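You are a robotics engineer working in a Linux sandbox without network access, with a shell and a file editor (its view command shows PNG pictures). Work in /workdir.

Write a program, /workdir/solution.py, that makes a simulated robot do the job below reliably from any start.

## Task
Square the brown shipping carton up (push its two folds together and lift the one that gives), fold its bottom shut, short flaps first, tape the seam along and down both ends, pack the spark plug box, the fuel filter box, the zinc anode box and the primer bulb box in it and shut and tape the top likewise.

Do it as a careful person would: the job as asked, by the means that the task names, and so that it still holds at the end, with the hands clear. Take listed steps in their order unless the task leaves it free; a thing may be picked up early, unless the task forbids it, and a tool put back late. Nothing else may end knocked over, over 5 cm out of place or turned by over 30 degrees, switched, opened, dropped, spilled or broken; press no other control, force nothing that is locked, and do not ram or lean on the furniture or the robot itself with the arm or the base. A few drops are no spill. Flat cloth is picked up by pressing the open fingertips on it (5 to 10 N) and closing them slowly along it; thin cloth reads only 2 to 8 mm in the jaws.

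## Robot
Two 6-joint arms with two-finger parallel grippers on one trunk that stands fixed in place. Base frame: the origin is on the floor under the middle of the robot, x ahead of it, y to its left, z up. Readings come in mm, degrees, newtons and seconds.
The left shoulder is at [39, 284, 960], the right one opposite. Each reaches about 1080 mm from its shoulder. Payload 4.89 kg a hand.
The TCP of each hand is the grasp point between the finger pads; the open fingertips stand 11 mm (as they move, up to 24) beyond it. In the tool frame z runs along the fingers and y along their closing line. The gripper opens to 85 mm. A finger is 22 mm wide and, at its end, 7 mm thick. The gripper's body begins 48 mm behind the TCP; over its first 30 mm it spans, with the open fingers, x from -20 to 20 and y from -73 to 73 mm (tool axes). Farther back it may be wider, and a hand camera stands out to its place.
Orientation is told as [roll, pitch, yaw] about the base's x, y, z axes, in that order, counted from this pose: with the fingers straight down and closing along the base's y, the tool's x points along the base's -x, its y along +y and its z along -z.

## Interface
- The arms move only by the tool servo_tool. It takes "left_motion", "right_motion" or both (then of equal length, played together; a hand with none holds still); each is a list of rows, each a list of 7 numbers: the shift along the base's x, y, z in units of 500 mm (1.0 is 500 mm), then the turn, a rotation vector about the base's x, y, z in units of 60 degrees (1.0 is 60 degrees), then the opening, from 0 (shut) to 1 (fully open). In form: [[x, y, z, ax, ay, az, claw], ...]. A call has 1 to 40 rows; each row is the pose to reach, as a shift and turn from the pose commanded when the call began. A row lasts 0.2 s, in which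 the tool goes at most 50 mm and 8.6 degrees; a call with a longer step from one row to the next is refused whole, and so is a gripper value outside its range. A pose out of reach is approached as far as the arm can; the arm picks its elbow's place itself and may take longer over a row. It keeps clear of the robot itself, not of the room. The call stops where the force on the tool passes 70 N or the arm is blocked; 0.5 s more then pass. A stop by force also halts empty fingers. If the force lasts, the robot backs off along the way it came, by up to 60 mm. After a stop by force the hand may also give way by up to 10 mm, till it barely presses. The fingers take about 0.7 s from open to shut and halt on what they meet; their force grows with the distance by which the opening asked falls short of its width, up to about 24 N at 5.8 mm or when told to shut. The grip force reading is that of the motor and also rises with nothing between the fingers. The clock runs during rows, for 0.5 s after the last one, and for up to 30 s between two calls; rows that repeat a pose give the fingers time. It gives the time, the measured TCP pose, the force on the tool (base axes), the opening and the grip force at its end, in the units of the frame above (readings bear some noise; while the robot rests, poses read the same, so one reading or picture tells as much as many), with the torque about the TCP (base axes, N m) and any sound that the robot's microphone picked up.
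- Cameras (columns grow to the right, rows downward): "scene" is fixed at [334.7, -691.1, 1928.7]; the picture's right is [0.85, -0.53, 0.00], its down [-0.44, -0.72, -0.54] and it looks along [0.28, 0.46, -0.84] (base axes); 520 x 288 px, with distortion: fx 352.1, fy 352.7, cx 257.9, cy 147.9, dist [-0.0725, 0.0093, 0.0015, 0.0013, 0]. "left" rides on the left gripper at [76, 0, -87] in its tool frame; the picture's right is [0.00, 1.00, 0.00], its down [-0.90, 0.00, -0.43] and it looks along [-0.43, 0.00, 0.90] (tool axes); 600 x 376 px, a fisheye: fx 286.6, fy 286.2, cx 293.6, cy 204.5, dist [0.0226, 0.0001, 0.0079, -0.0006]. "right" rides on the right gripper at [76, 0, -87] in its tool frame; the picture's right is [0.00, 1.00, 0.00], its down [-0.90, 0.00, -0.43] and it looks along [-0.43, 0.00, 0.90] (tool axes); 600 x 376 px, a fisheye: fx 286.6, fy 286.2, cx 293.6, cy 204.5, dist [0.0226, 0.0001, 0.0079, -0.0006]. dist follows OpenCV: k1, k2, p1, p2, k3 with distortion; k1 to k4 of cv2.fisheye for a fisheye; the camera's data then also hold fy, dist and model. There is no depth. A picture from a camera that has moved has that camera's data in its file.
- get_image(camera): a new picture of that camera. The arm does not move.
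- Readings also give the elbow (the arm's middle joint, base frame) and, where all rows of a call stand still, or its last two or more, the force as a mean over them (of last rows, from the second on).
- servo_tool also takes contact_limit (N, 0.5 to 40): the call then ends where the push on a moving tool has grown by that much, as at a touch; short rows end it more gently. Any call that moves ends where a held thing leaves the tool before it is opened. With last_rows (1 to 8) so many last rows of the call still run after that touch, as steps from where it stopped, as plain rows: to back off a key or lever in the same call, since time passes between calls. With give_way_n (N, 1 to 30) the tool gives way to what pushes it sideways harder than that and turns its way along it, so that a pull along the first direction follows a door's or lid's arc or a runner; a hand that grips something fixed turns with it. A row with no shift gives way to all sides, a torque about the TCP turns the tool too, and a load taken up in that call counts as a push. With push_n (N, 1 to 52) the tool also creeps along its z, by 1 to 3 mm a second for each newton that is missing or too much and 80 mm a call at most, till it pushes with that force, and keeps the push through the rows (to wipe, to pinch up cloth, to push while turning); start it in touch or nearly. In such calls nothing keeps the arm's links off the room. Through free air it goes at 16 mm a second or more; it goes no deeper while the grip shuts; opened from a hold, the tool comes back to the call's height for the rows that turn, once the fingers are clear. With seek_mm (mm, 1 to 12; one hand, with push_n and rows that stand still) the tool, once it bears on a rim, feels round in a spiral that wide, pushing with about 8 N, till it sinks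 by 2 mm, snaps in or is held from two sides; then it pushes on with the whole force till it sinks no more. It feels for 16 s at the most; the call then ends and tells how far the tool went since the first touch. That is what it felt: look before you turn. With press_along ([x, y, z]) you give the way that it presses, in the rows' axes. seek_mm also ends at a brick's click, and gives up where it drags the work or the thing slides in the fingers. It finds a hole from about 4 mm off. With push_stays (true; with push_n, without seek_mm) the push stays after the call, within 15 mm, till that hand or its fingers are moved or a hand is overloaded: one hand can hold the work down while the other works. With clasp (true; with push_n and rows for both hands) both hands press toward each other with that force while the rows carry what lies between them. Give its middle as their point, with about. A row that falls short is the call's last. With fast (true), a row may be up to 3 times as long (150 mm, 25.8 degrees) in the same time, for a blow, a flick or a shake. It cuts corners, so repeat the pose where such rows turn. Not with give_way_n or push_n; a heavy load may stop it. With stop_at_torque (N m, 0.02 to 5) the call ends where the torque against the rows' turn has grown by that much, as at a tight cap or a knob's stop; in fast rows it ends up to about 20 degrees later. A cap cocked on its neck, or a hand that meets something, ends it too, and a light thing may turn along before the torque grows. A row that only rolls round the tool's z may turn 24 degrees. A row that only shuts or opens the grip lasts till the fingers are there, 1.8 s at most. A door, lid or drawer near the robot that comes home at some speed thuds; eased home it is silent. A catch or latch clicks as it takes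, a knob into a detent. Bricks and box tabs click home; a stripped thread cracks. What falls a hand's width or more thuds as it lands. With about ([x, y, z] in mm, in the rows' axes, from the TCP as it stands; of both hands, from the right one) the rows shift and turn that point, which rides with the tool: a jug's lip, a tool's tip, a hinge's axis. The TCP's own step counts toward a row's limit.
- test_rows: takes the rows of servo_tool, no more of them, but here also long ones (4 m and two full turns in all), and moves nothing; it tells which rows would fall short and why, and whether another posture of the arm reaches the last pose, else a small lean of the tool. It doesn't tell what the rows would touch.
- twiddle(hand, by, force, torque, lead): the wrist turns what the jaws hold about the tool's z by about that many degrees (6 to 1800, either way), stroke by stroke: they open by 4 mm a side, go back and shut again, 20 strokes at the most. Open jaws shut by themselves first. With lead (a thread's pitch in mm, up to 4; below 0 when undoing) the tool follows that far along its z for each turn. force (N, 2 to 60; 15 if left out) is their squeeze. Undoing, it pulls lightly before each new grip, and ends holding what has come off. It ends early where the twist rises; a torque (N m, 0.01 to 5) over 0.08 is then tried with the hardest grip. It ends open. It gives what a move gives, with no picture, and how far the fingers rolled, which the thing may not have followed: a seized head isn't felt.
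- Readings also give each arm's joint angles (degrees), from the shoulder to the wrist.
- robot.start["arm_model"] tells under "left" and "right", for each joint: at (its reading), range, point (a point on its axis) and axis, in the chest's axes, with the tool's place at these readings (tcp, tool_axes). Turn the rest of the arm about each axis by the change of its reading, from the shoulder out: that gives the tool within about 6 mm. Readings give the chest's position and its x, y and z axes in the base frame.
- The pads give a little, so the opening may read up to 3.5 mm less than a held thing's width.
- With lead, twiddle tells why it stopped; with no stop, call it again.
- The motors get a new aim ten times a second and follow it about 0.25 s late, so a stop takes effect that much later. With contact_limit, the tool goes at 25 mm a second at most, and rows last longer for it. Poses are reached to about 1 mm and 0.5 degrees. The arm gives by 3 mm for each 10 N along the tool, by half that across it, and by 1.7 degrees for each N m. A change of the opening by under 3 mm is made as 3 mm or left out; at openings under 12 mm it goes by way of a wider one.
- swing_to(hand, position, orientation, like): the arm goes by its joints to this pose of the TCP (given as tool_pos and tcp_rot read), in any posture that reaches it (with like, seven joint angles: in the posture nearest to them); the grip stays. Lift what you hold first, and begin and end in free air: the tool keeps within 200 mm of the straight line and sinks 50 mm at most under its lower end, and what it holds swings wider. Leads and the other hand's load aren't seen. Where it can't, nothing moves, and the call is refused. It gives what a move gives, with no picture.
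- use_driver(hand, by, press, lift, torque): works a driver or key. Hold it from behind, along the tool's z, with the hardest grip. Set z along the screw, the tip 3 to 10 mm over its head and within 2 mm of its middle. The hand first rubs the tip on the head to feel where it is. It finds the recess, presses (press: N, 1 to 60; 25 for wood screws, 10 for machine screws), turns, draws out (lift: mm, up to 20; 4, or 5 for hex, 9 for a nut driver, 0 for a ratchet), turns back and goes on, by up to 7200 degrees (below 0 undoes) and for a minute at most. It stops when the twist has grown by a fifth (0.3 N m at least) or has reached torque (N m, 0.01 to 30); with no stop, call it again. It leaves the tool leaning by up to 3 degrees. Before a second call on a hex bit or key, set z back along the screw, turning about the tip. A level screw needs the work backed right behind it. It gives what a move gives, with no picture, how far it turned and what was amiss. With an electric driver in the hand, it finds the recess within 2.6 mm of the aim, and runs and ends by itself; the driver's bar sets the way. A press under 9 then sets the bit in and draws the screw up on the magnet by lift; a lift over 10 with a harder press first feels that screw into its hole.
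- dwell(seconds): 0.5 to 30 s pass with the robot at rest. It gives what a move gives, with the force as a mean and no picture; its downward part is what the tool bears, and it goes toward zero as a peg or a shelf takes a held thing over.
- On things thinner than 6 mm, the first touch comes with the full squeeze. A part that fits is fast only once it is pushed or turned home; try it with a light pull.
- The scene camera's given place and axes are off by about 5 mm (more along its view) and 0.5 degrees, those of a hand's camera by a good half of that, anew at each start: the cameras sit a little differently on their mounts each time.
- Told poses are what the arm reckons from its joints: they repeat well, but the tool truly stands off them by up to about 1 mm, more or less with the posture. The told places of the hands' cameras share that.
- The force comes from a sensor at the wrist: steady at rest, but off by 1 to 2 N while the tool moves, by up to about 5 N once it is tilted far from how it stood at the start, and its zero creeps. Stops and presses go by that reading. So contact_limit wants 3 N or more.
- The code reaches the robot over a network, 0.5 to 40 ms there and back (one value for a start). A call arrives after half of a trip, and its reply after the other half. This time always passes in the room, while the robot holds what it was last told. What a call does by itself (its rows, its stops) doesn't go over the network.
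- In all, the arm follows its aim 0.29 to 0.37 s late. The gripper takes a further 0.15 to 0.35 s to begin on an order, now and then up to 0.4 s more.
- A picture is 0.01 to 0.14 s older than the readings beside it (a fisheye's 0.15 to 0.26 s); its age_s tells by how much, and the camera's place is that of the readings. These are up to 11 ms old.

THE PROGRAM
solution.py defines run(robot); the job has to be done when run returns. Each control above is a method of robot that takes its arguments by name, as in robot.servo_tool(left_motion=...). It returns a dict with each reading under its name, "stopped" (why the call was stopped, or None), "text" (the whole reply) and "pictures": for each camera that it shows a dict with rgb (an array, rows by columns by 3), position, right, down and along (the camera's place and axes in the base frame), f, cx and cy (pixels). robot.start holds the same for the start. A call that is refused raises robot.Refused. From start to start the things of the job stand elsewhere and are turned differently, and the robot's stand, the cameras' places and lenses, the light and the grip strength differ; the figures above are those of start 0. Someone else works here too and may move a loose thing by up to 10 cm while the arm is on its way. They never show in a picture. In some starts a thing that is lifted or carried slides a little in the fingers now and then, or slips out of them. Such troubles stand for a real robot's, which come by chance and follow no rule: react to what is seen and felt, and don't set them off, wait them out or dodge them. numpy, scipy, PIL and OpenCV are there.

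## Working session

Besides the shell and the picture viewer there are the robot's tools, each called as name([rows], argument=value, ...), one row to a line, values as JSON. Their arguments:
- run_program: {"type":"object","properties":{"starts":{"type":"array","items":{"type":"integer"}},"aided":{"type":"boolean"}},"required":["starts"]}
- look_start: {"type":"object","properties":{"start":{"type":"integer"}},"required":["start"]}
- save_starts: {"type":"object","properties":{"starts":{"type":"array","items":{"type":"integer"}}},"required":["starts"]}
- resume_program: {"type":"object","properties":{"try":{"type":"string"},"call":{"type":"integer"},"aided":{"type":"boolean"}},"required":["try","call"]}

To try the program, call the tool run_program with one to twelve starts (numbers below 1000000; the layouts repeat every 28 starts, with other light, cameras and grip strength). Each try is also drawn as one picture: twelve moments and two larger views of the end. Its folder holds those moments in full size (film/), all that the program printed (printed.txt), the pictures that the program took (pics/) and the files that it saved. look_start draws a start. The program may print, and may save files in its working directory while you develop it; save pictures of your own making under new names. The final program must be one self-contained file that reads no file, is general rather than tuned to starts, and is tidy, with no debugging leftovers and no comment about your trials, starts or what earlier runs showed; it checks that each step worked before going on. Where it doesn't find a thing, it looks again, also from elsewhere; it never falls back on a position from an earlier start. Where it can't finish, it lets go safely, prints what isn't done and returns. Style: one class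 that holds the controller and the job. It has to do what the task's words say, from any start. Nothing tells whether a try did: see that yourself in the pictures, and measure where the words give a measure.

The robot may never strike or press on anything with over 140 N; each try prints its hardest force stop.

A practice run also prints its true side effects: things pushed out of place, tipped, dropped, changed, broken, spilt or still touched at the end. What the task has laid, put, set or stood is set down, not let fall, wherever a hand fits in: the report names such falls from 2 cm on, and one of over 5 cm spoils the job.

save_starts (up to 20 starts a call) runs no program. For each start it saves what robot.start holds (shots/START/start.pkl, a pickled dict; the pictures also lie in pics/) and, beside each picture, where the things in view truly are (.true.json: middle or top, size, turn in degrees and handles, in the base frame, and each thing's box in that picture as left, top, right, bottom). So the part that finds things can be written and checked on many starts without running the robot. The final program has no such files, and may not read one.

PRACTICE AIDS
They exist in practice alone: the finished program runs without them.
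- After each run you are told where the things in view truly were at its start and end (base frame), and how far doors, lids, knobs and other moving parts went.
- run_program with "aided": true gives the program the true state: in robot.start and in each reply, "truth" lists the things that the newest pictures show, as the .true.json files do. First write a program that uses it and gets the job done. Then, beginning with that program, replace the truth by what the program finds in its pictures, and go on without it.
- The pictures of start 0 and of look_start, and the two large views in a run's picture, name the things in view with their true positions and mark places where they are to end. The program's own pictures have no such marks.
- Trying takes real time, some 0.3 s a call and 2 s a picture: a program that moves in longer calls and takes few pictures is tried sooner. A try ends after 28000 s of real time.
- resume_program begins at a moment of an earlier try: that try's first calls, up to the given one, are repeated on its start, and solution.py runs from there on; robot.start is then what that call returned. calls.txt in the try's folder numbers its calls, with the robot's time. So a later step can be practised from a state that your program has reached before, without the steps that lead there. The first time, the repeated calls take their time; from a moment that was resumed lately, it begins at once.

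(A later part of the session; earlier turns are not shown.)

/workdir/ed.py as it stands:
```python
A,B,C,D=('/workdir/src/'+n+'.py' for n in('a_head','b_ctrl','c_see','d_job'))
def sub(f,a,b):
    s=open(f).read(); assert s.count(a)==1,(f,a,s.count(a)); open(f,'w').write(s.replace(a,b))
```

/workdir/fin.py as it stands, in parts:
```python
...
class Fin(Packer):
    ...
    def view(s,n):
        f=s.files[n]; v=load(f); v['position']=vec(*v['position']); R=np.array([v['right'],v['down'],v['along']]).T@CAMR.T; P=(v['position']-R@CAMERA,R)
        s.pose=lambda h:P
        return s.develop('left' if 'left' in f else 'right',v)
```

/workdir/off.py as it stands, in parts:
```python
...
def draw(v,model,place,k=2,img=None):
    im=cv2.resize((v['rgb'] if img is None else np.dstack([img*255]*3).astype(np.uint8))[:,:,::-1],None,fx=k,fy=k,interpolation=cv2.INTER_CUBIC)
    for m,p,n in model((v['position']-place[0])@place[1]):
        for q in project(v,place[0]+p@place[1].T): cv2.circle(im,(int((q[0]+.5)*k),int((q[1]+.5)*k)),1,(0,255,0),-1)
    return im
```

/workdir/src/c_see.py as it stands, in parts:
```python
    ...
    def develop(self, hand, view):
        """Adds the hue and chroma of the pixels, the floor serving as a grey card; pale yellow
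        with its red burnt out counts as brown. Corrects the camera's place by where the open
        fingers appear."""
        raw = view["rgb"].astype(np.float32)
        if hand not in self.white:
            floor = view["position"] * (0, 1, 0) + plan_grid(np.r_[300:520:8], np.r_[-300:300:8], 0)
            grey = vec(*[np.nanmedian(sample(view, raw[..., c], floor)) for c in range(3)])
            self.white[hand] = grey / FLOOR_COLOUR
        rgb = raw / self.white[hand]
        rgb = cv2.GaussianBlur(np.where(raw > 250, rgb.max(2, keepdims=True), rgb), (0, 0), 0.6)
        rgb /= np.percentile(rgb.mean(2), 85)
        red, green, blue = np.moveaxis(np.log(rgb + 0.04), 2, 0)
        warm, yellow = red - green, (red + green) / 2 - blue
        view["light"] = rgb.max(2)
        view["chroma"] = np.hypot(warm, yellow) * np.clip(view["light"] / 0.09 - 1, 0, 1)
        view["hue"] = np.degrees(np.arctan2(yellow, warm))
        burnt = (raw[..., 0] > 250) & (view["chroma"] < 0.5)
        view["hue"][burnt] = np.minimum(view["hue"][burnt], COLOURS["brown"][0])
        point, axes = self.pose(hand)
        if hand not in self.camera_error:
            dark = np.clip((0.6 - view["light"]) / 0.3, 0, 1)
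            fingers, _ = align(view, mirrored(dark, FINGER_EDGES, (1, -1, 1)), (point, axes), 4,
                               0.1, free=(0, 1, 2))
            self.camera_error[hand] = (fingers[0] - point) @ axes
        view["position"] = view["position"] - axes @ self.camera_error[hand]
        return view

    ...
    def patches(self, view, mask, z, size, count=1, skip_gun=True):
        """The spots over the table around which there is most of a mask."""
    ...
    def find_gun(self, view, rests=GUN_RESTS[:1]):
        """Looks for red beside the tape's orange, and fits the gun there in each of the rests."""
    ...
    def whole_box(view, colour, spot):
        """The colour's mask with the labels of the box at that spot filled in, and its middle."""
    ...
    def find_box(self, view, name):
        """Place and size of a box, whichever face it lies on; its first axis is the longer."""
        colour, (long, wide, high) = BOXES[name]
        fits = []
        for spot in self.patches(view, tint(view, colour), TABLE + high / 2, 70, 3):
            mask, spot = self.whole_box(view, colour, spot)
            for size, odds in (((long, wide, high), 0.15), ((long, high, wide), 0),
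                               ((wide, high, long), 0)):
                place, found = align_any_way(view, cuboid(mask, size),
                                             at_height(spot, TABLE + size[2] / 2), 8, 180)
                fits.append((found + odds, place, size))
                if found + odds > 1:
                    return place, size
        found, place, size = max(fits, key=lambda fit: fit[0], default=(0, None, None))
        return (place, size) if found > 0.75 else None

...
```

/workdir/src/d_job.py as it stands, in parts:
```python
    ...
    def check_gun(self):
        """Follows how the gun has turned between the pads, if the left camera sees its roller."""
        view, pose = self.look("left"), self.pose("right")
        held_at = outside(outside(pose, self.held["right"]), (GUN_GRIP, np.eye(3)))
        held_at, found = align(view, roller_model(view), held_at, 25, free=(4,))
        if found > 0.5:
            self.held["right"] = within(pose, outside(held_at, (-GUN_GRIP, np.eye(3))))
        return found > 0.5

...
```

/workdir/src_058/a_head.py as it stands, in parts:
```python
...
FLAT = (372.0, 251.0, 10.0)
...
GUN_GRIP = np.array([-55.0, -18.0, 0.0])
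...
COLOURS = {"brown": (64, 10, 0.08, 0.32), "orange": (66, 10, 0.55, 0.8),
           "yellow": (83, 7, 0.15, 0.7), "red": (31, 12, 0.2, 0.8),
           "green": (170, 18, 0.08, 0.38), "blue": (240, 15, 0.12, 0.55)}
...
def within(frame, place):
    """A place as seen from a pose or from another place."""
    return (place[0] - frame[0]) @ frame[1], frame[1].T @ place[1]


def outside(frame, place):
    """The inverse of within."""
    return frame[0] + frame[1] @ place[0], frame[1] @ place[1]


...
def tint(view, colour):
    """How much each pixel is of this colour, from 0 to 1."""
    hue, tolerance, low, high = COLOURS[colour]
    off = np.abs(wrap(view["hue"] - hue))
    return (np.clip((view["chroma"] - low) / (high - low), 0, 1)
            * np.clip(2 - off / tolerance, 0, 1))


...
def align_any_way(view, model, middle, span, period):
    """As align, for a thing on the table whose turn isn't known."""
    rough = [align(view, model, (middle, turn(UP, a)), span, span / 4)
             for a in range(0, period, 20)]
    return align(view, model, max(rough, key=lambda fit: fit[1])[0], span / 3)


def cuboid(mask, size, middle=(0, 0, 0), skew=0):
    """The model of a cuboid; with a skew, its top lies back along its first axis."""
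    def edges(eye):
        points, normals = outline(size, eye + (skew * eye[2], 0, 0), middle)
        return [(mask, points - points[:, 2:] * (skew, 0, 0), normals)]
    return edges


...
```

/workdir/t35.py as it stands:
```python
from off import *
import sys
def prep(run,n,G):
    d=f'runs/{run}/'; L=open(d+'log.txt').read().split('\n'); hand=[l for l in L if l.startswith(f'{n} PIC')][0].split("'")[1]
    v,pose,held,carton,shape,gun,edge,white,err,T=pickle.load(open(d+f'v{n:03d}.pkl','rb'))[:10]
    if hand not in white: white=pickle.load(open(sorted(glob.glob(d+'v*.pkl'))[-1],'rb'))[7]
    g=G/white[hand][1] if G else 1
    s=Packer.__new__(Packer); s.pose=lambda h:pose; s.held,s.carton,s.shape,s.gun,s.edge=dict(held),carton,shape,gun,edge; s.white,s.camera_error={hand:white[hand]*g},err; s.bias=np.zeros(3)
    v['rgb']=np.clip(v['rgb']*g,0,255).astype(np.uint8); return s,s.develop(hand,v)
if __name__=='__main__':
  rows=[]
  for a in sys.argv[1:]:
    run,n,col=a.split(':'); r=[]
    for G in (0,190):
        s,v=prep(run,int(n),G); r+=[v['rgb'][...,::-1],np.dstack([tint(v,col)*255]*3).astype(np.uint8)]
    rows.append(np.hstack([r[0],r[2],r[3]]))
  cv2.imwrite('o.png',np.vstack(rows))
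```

View /workdir/o.png

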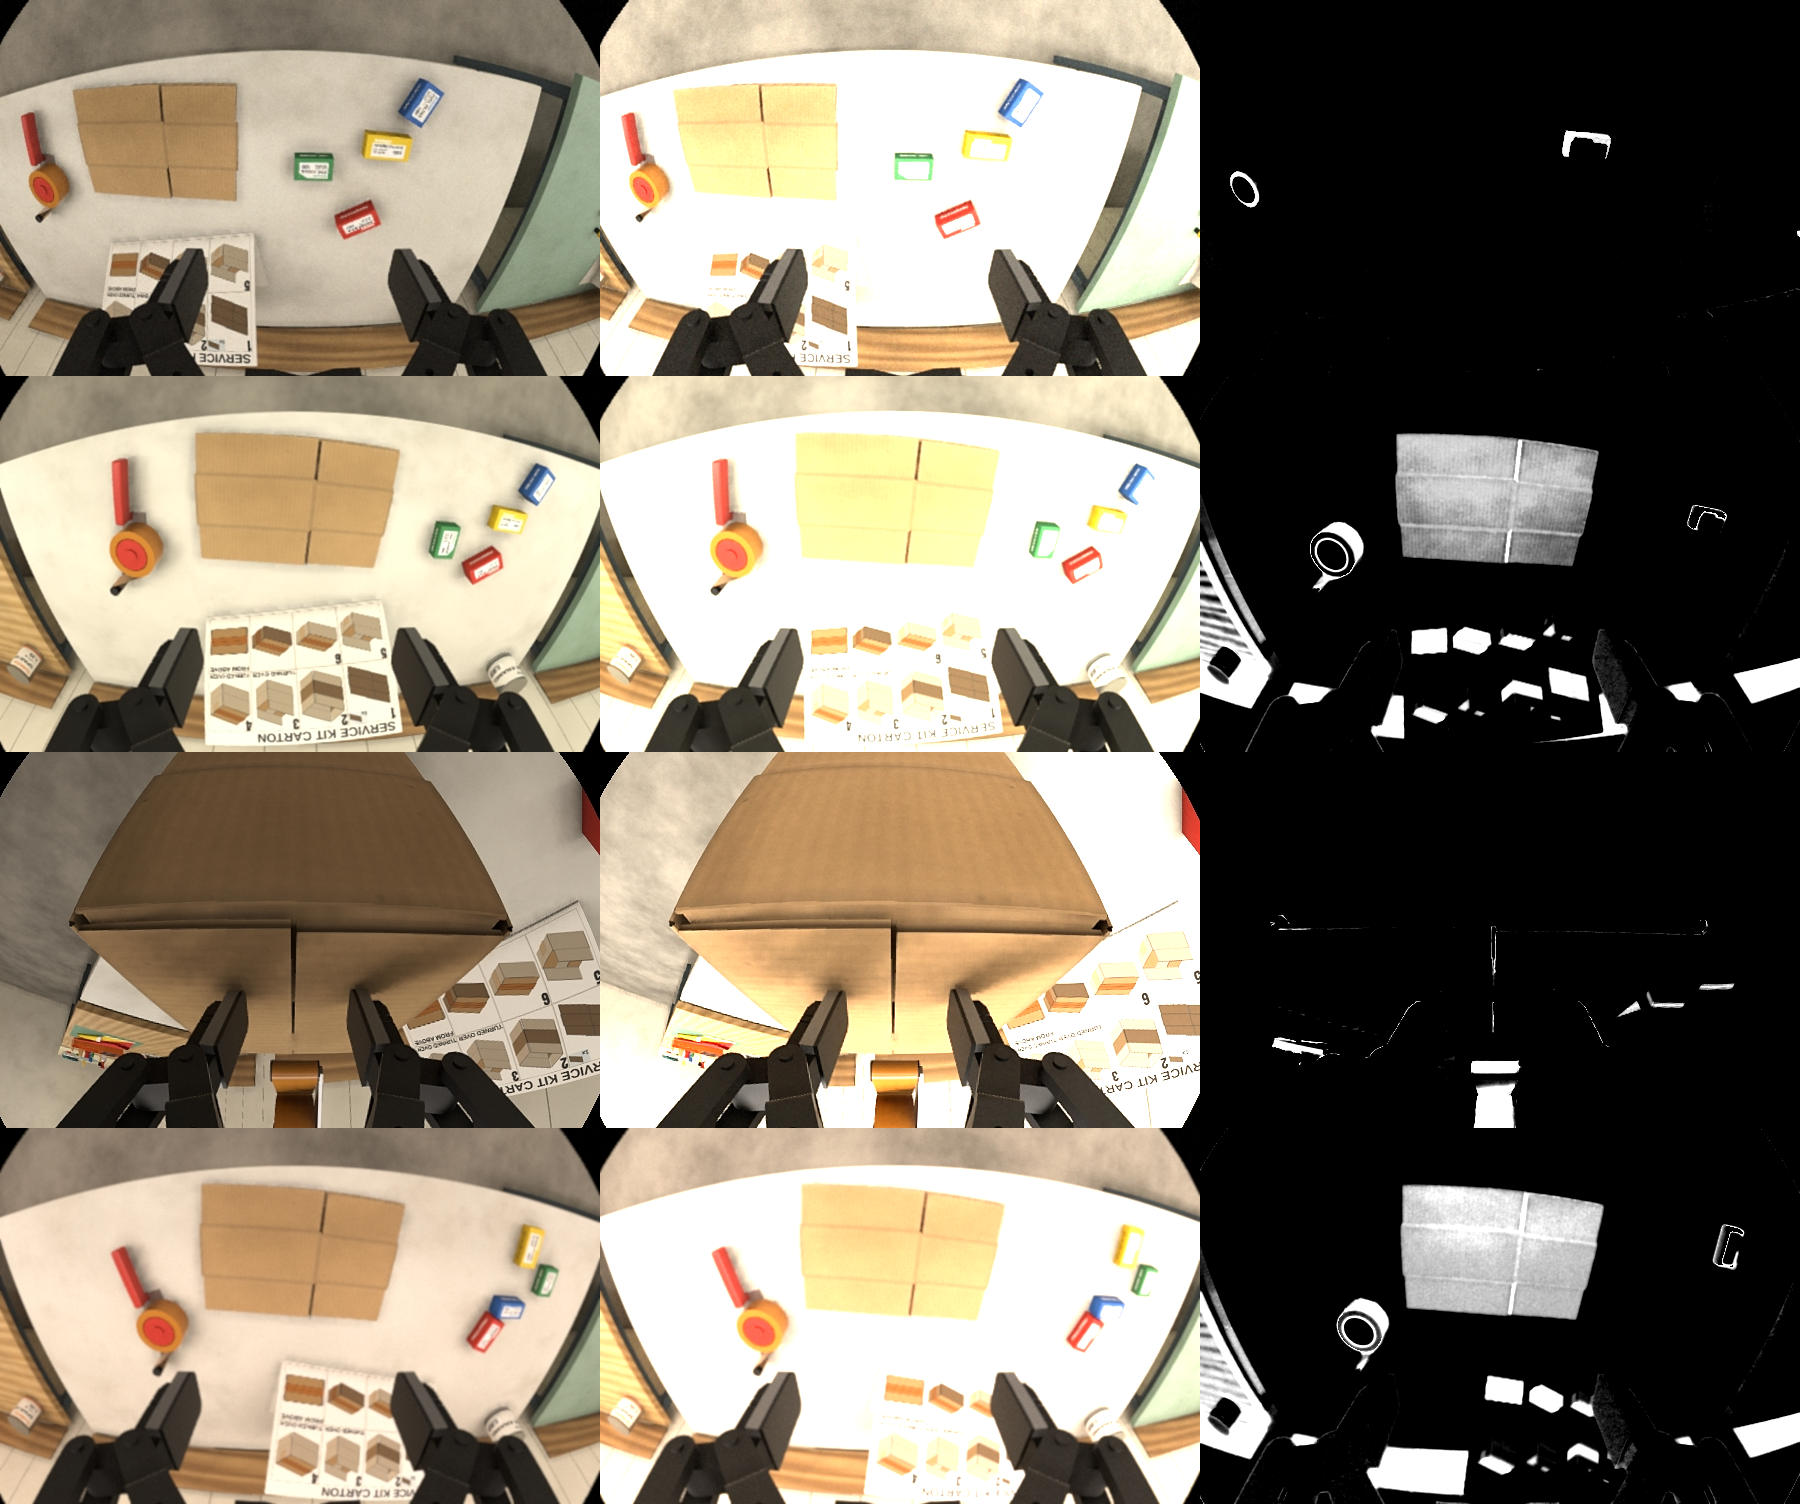

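```bash
cd /workdir && python3 - <<'E'
from ed import *
sub(C,'''        view["chroma"] = np.hypot(warm, yellow) * np.clip(view["light"] / 0.09 - 1, 0, 1)
        view["hue"] = np.degrees(np.arctan2(yellow, warm))
        burnt = (raw[..., 0] > 250) & (view["chroma"] < 0.5)
        view["hue"][burnt] = np.minimum(view["hue"][burnt], COLOURS["brown"][0])
''','''        view["hue"] = np.degrees(np.arctan2(yellow, warm))
        view["chroma"] = np.hypot(warm, yellow) * np.clip(view["light"] / 0.09 - 1, 0, 1)
''')
sub(C,'''        warm, yellow = red - green''','''        burnt = (raw[..., 0] > 250) & (green - blue < 0.45)
        red = np.where(burnt, np.maximum(red, green + 0.64 * (green - blue)), red)
        warm, yellow = red - green''')
sub(C,'''            mask, spot = self.whole_box(view, colour, spot)
''','''            if np.linalg.norm(spot - self.gun[0]) < 200:
                continue
            mask, spot = self.whole_box(view, colour, spot)
''')
sub(D,'''        if found > 0.5:
            self.held["right"] = within(pose, outside(held_at, (-GUN_GRIP, np.eye(3))))
        return found > 0.5''','''        if found < 0.3:
            return False
        self.held["right"] = within(pose, outside(held_at, (-GUN_GRIP, np.eye(3))))
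        return True''')
E
(python3 -W ignore t34.py 190 058_start2 051_start0 051_start6 > a.txt & python3 -W ignore t34.py 190 058_start3 058_start4 051_start5 051_start1 051_start7 051_start8 > b.txt; wait); cat a.txt b.txt | grep -v 'go>survey' | cut -c1-90
```

```text
058_start26 19 clear_table>pick_box     spark plug box (ar off 4.2 0.6
058_start26 41 find_boxes>search     spark plug box (ar off 4.7 0.8
058_start26 50 find_boxes>search     spark plug box (ar off 6.2 2.2
058_start26 62 lay_ready>search    flat (array([ 689.  off 10.2 0.2
058_start26 73 lay_ready>search    flat None 737,-121, was False LOST
058_start26 75 lay_ready>search    flat (array([ 736.2 off 7.5 0.2
058_start26 224 pack>pick_box     spark plug box (ar off 3.8 0.4
058_start26 230 find_boxes>search     spark plug box (ar off 5.6 2.0
051_start0 51 lay_ready>search    flat (array([ 744.3 was True LOST
051_start0 63 lay_ready>search    flat (array([ 734.5 was True LOST
051_start0 79 locate_carton>search    carton (array([ 735 off 9.0 0.8
262
058_start302 36 lay_ready>search    flat (array([ 798.2 was True LOST
051_start5 54 lay_ready>search    flat None 742,-126, was False LOST
051_start1 65 lay_ready>search    flat (array([ 735.6 off 3.7 0.7
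051_start7 69 locate_carton>search    carton (array([ 733 off 8.8 1.0
260
```

```bash
cd /workdir && cat > t36.py <<'E'
from t35 import *
ims=[]
for d in sorted(glob.glob('runs/058*/')+glob.glob('runs/051*/')):
    L=open(d+'log.txt').read().split('\n'); o=[]
    for i,l in enumerate(L):
        if ' PIC ' in l and L[i+1].startswith('   flat'):
            n=int(l.split()[0]); r=[]
            for G in (0,190):
                s,v=prep(d[5:-1],n,G); b=tint(v,'brown')
                if s.gun is None: s.gun=s.find_gun(v)
                sp=next(s.patches(v,b,745,260)); p,f=align_any_way(v,cuboid(b,FLAT),sp,40,180); r.append('%.2f'%f)
                if f<0.66: ims.append(draw(v,cuboid(b,FLAT),p,2,b)[:400,300:900])
            o.append('/'.join(r))
    print(d[5:-1],*o)
ims+=[ims[0]*0]*6
cv2.imwrite('o.png',np.vstack([np.hstack(ims[i:i+3]) for i in (0,3)]))
E
python3 -W ignore t36.py
```

```text
051_start0 0.75/0.65 0.70/0.65 0.73/0.65
051_start1 0.93/0.83 0.83/0.77 0.82/0.70Traceback (most recent call last):
  File "/workdir/t36.py", line 11, in <module>
    sp=next(s.patches(v,b,745,260)); p,f=align_any_way(v,cuboid(b,FLAT),sp,40,180); r.append('%.2f'%f)
  File "<string>", line 523, in patches
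TypeError: 'NoneType' object is not subscriptable
```

View /workdir/o.png

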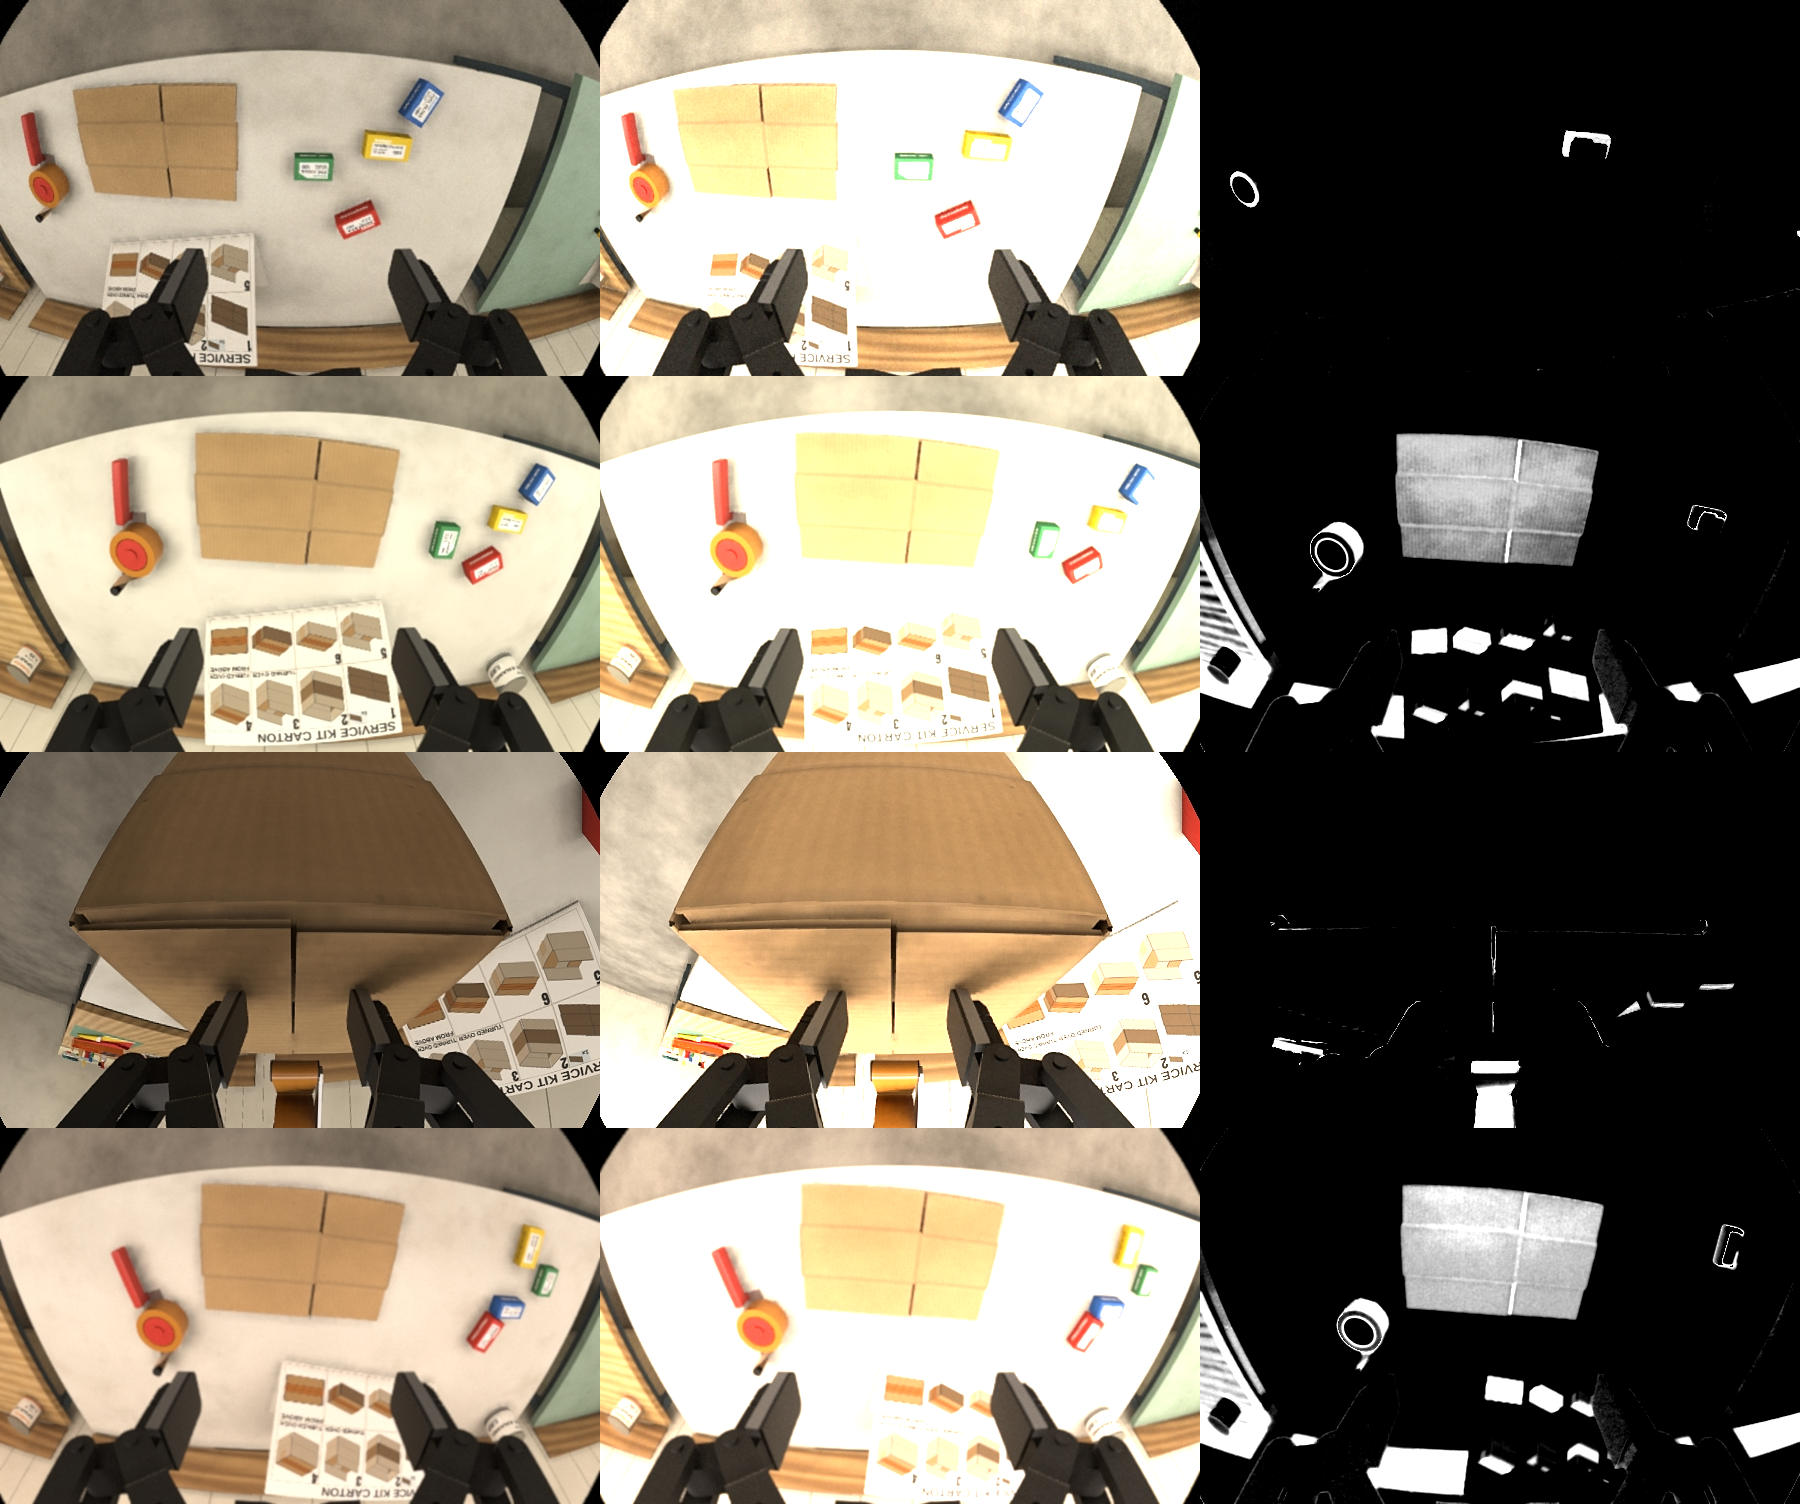

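```bash
cd /workdir && sed -i "s/if s.gun is None: s.gun=s.find_gun(v)/if s.gun is None: s.gun=s.find_gun(v) or print('gun lost',d,G) or prep(d[5:-1],n,0)[0].find_gun(prep(d[5:-1],n,0)[1])/" t36.py && rm o.png && python3 -W ignore t36.py
```

```text
051_start0 0.75/0.65 0.70/0.65 0.73/0.65
051_start1 0.93/0.83 0.83/0.77 0.82/0.70
gun lost runs/051_start21/ 190
051_start21 0.73/0.76 0.81/0.81 0.86/0.86
051_start3 0.73/0.73 0.77/0.73 0.86/0.83
051_start5 0.81/0.85 0.83/0.80 0.63/0.64 0.88/0.82
051_start6 0.83/0.80 0.85/0.85 0.86/0.86
051_start7 0.85/0.81 0.88/0.77 0.83/0.83
051_start8 0.79/0.83 0.83/0.82 0.82/0.80
058_start22 0.88/0.85 0.81/0.77 0.86/0.81
058_start26 0.75/0.75 0.70/0.74 0.64/0.64 0.75/0.70
058_start27 0.82/0.83 0.87/0.85 0.87/0.82
058_start297 0.74/0.74 0.85/0.74 0.86/0.83
058_start302 0.74/0.70 0.73/0.64 0.77/0.74
058_start4 0.83/0.76 0.80/0.81 0.82/0.86
```

View /workdir/o.png

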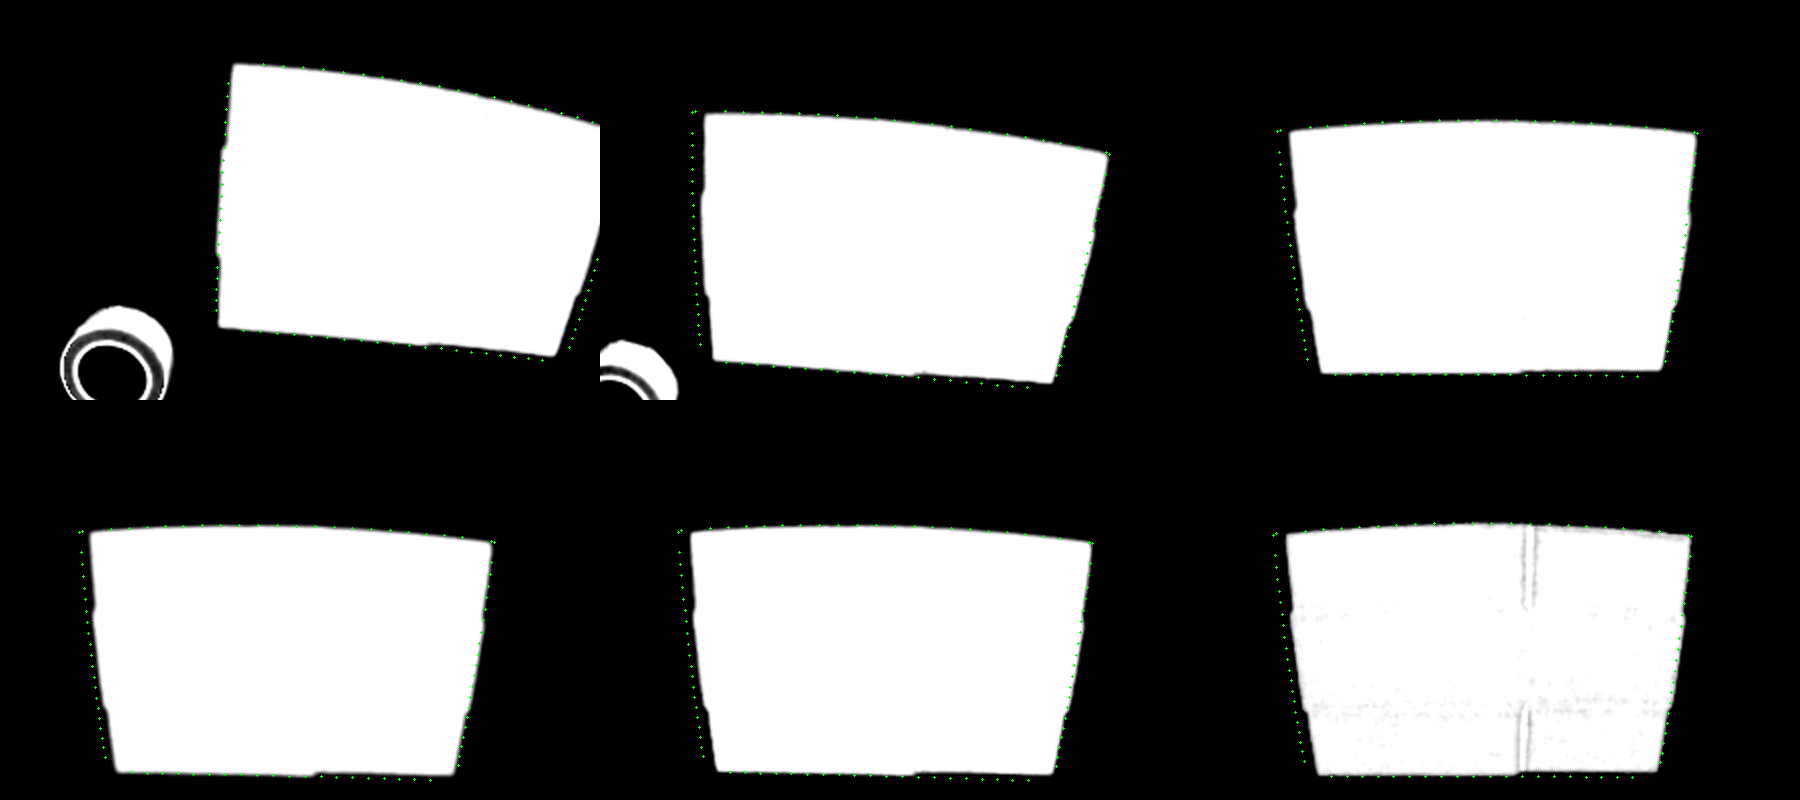

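```bash
cd /workdir && ls && wc -l src/*.py && cat src/a_head.py
```

```text
a.txt
arm2.py
b.txt
base.py
c.py
cam.py
dev_tail.py
dry.py
dv.py
e1.py
e2.py
ed.py
exp_tail.py
fin.py
final_052.py
final_059.py
kin.py
l1.txt
l2.txt
l3.txt
lay.py
layouts.pkl
leaf.py
lg.sh
lib.py
mk.py
mont.py
o.png
o1.txt
o2.png
o2.txt
o207.png
o350.png
off.py
p1.py
pics
probe.py
runs
shots
show.sh
sm.sh
solution.py
src
src_042
src_051
src_058
start0
t1.py
t10.py
t11.py
t12.py
t13.py
t14.py
t15.py
t16.py
t17.py
t18.py
t19.py
t2.py
t20.py
t21.py
t22.py
t23.py
t24.py
t25.py
t26.py
t27.py
t28.py
t29.py
t3.py
t30.py
t31.py
t32.py
t33.py
t34.py
t35.py
t36.py
t4.py
t5.py
t6.py
t7.py
t8.py
t9.py
tile.py
v
  275 src/a_head.py
  196 src/b_ctrl.py
  170 src/c_see.py
  719 src/d_job.py
    4 src/e_run.py
 1364 total
"""Squares up a flat carton, tapes its bottom, packs four boxes and tapes its top.

Millimetres, degrees and newtons, in the base frame. A pose is (point, axes, opening), a
place is (middle, axes). The carton's first axis runs along its seam toward the left hand.
"""
import itertools
import re

import cv2
import numpy as np
from scipy import ndimage
from scipy.spatial.transform import Rotation

HANDS = {"left": 1, "right": -1}
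UP = np.array([0.0, 0.0, 1.0])
TABLE = 740.0
CLEAR = 1040.0                      # a hand at this height passes over everything
REACH = 890.0                       # of an upright hand, from the foot of its arm
WRIST, WRIST_ASIDE = 242.0, 133.0   # wrist behind the TCP, and beside the arm's plane
ARM, WRIST_LINK = 817.0, 100.0      # upper arm plus forearm, and from there to the wrist
CAMERA = np.array([76.0, 0.0, -87.0])
FINGER_EDGES = [((9.5, 44, 9), (9.5, 48.5, 9), (0.7, 0, 0.7)),
                ((7.5, 42.5, 9), (-10.5, 42.5, 9), (0, -1, 0)),
                ((-12.5, 42.5, 6), (-12.5, 42.5, -14), (0, -1, 0))]

# The carton on its way: its outer size, and where the middle of that lies from the middle of
# its walls. The hinges of the walls are 220 by 150 apart, and the flaps are 75 long.
FLAT = (372.0, 251.0, 10.0)
LYING = (218.0, 251.0, 153.0), (0.0, 0.0, 0.0)
STANDING = (224.0, 154.0, 251.0), (0.0, 0.0, 0.0)
BOTTOM_UP = (224.0, 154.0, 178.0), (0.0, 0.0, -36.5)
ON_ITS_SIDE = (224.0, 178.0, 156.0), (0.0, 36.5, 0.0)
UPRIGHT = (224.0, 154.0, 178.0), (0.0, 0.0, 36.5)
SHUT = (224.0, 154.0, 105.0), (0.0, 0.0, 0.0)
FOLDED = {STANDING: BOTTOM_UP, UPRIGHT: SHUT}
HINGE, LID = 51.0, 52.5             # the long flaps' hinges and shut faces, over that middle
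SQUARE, ASKEW = 91.0, 135.0         # the seam's headings for rolling over and for taping
BOXES = {"spark plug box": ("yellow", (92.0, 50.0, 28.0)),
         "fuel filter box": ("blue", (80.0, 42.0, 40.0)),
         "zinc anode box": ("green", (75.0, 48.0, 30.0)),
         "primer bulb box": ("red", (90.0, 45.0, 42.0))}

# The tape gun lying on its side: x toward the roller, z up, origin in its middle.
GUN_HEIGHT = 29.0
ROLL = np.array([36.0, 9.0, 27.0])
ROLLER = np.array([141.0, -50.0, 0.0])
HANDLE, HANDLE_SIZE = np.array([-83.5, -18.0, 0.0]), (139.0, 22.0, 34.0)
GUN_GRIP = np.array([-55.0, -18.0, 0.0])
SLANTS = (-60, -30, 0, 20)          # of the gun, backward from upright, on its way over the carton
ROLLING_FORCE = 7.0
GUN_OUTLINE = np.array([(-153, -30, 0), (-153, -6, 0), (10, 62, 0), (62, 62, 0), (153, -5, 0),
                        (153, -62, 0)])
# The gun on its plate, overturned and on its edge: its roll and pitch, the height of its middle,
# a spot where its red meets the tape, and the arc of the roll's hub that shows.
GUN_RESTS = (((0, 0), GUN_HEIGHT, ROLL, range(0, 360, 10)),
             ((180, -4), 27.0, (36, 33, -27), range(35, 146, 4)),
             ((90, -6.4), 49.0, (-22, 0, 0), ()))

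FLOOR_COLOUR = (1.023, 1.003, 0.973)
# Hue, its tolerance, and the chroma at which a colour begins to count and counts fully.
COLOURS = {"brown": (64, 10, 0.08, 0.32), "orange": (66, 10, 0.55, 0.8),
           "yellow": (83, 7, 0.15, 0.7), "red": (31, 12, 0.2, 0.8),
           "green": (170, 18, 0.08, 0.38), "blue": (240, 15, 0.12, 0.55)}


def vec(*values):
    return np.array(values, float)


def unit(v):
    return v / np.linalg.norm(v, axis=-1, keepdims=True)


def cos(angle):
    return np.cos(np.radians(angle))


def sin(angle):
    return np.sin(np.radians(angle))


def turn(axis, angle):
    return Rotation.from_rotvec(np.multiply.outer(angle, axis), degrees=True).as_matrix()


def level(azimuth):
    return vec(cos(azimuth), sin(azimuth), 0)


def heading(v):
    return np.degrees(np.arctan2(v[1], v[0]))


def wrap(angle, period=360):
    return (angle + period / 2) % period - period / 2


def at_height(point, z):
    return vec(point[0], point[1], z)


def tool(z, x):
    """Tool axes with the fingers along z and the camera on the side of x."""
    z = unit(z)
    x = unit(x - z * (x @ z))
    return np.column_stack([x, np.cross(z, x), z])


def leaning(toward, angle):
    """Direction of the fingers of a hand that leans that way from upright."""
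    return -UP * cos(angle) - toward * sin(angle)


def by_tip(tip, axes, opening):
    """The pose that puts the middle of the fingertips at tip."""
    beyond = 0.86 * np.sqrt(57 ** 2 - (42.5 * opening - 4.5) ** 2) - 25.5
    return tip - axes[:, 2] * beyond, axes, opening


def shifted(pose, by):
    return (pose[0] + by, *pose[1:])


def on_flap(angle, radius, off):
    """How far inward and how high a spot is that lies off the outside of a bent flap."""
    return radius * sin(angle) - off * cos(angle), radius * cos(angle) + off * sin(angle)


def footprint(place, size, offset=(0, 0)):
    corners = vec((1, 1), (-1, 1), (-1, -1), (1, -1)) * size[:2] / 2 + offset[:2]
    return place[0][:2] + corners @ place[1][:2, :2].T


def hull(*polygons):
    return cv2.convexHull(np.vstack(polygons).astype(np.float32))[:, 0]


def overlap(one, other):
    return cv2.intersectConvexConvex(hull(one), hull(other))[0]


def angle_between(one, other):
    return np.degrees(Rotation.from_matrix(one @ other.T).magnitude())


def within(frame, place):
    """A place as seen from a pose or from another place."""
    return (place[0] - frame[0]) @ frame[1], frame[1].T @ place[1]


def outside(frame, place):
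    """The inverse of within."""
    return frame[0] + frame[1] @ place[0], frame[1] @ place[1]


def between(one, other, share):
    """A place on the table that far on the way from one to the other."""
    angle = wrap(heading(other[1][:, 0]) - heading(one[1][:, 0]))
    return one[0] + (other[0] - one[0]) * share, turn(UP, angle * share) @ one[1]


def project(view, points):
    """Pixels of points in a fisheye picture."""
    local = (points - view["position"]) @ np.array([view["right"], view["down"], view["along"]]).T
    radius = np.hypot(local[..., 0], local[..., 1]) + 1e-9
    angle = np.arctan2(radius, local[..., 2])
    bent = angle * np.polyval([*view["dist"][::-1], 1], angle ** 2)
    return (local[..., :2] * (bent / radius)[..., None] * (view["f"], view["fy"])
            + (view["cx"], view["cy"]))


def sample(view, image, points):
    """Values of an image at points in the room; nan where they are out of sight."""
    pixels = np.moveaxis(project(view, points)[..., ::-1], -1, 0)
    return ndimage.map_coordinates(image, pixels, order=1, cval=np.nan)


def plan_grid(xs, ys, z):
    return np.stack(np.broadcast_arrays(xs[:, None], ys[None, :], z), -1).astype(float)


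def tint(view, colour):
    """How much each pixel is of this colour, from 0 to 1."""
    hue, tolerance, low, high = COLOURS[colour]
    off = np.abs(wrap(view["hue"] - hue))
    return (np.clip((view["chroma"] - low) / (high - low), 0, 1)
            * np.clip(2 - off / tolerance, 0, 1))


def outline(size, eye, middle=(0, 0, 0)):
    """Points and outward normals on the outline of a cuboid seen from eye, in its own axes."""
    half, eye = np.array(size) / 2, eye - middle
    points, normals = [], []
    for k, a, b in itertools.product(range(3), (-1, 1), (-1, 1)):
        i, j = (k + 1) % 3, (k + 2) % 3
        if (a * eye[i] > half[i]) != (b * eye[j] > half[j]):
            edge = np.zeros((int(np.clip(size[k] / 8, 2, 20)), 3))
            edge[:, k] = np.linspace(-0.85, 0.85, len(edge)) * half[k]
            edge[:, i], edge[:, j] = a * half[i], b * half[j]
            normal = unit(np.cross(np.eye(3)[k], edge - eye))
            points.append(edge + middle)
            normals.append(normal * np.sign(a * normal[0, i] + b * normal[0, j]))
    return np.vstack(points), np.vstack(normals)


def circle(middle, radius, angles=range(0, 360, 10)):
    normals = np.array([level(a) for a in angles])
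    return middle + radius * normals, normals


def align(view, model, place, span, finest=0.4, free=(0, 1, 5)):
    """Moves a place until the model's edges lie on those in the picture. The model gives
    (mask, points, normals) for an eye; free names shifts along the place's axes (0 to 2) and
    turns about them (3 to 5). Returns the place and the share of the edges that were found."""
    middle, axes = place
    tries = np.zeros((5 ** len(free), 6))
    tries[:, free] = list(itertools.product((0, -0.5, 0.5, -1, 1), repeat=len(free)))
    while span > finest:
        edges = model((view["position"] - middle) @ axes)
        size = np.mean([np.linalg.norm(points, axis=1).mean() for _, points, _ in edges])
        middles = middle + tries[:, :3] * span @ axes.T
        turned = axes @ Rotation.from_rotvec(tries[:, 3:] * span / size).as_matrix()
        width = max(span, np.linalg.norm(view["position"] - middle) / 120)
        depths = vec(-1, -0.5, 0.5, 1)[:, None, None] * width
        steps = []
        for mask, points, normals in edges:
            probes = np.einsum("tij,dpj->tdpi", turned, points + depths * normals)
            seen = sample(view, mask, probes + middles[:, None, None])
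            steps.append(seen[:, :2].mean(1) - seen[:, 2:].mean(1))
        steps = np.hstack(steps)
        best = np.nan_to_num(steps).sum(1).argmax()
        middle, axes = middles[best], turned[best]
        span *= 0.6
    visible = np.isfinite(steps[best])
    return (middle, axes), (steps[best] > 0.3).sum() / max(visible.sum(), len(visible) / 2)


def align_any_way(view, model, middle, span, period):
    """As align, for a thing on the table whose turn isn't known."""
    rough = [align(view, model, (middle, turn(UP, a)), span, span / 4)
             for a in range(0, period, 20)]
    return align(view, model, max(rough, key=lambda fit: fit[1])[0], span / 3)


def cuboid(mask, size, middle=(0, 0, 0), skew=0):
    """The model of a cuboid; with a skew, its top lies back along its first axis."""
    def edges(eye):
        points, normals = outline(size, eye + (skew * eye[2], 0, 0), middle)
        return [(mask, points - points[:, 2:] * (skew, 0, 0), normals)]
    return edges


def mirrored(mask, lines, mirror):
    """The model of straight edges (from, to, outward normal) and of their mirror images."""
    points = np.vstack([np.linspace(start, end, 10) for start, end, _ in lines])
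    normals = np.repeat([normal for _, _, normal in lines], 10, 0)
    return lambda eye: [(mask, points, normals), (mask, points * mirror, normals * mirror)]


def gun_model(view, side, arc):
    """The gun's handle and, on one of its sides, an arc of the hub."""
    red, orange = tint(view, "red"), tint(view, "orange")
    hub = [(mask, *circle(ROLL * (1, 1, side), radius, arc))
           for mask, radius in ((red, 35.5), (1 - orange, 36.5)) if arc]
    return lambda eye: hub + [(red, *outline(HANDLE_SIZE, eye, HANDLE))]


def roller_model(view):
    """The tape's two edges on the gun's roller, from the spot where the gun is held."""
    orange, middle = tint(view, "orange"), ROLLER - GUN_GRIP

    def edges(eye):
        arc = middle + 12 * np.array([level(heading(eye - middle) + a) for a in range(-70, 71, 7)])
        return [(orange, arc + 24 * side, np.tile(side, (len(arc), 1))) for side in (UP, -UP)]
    return edges
```

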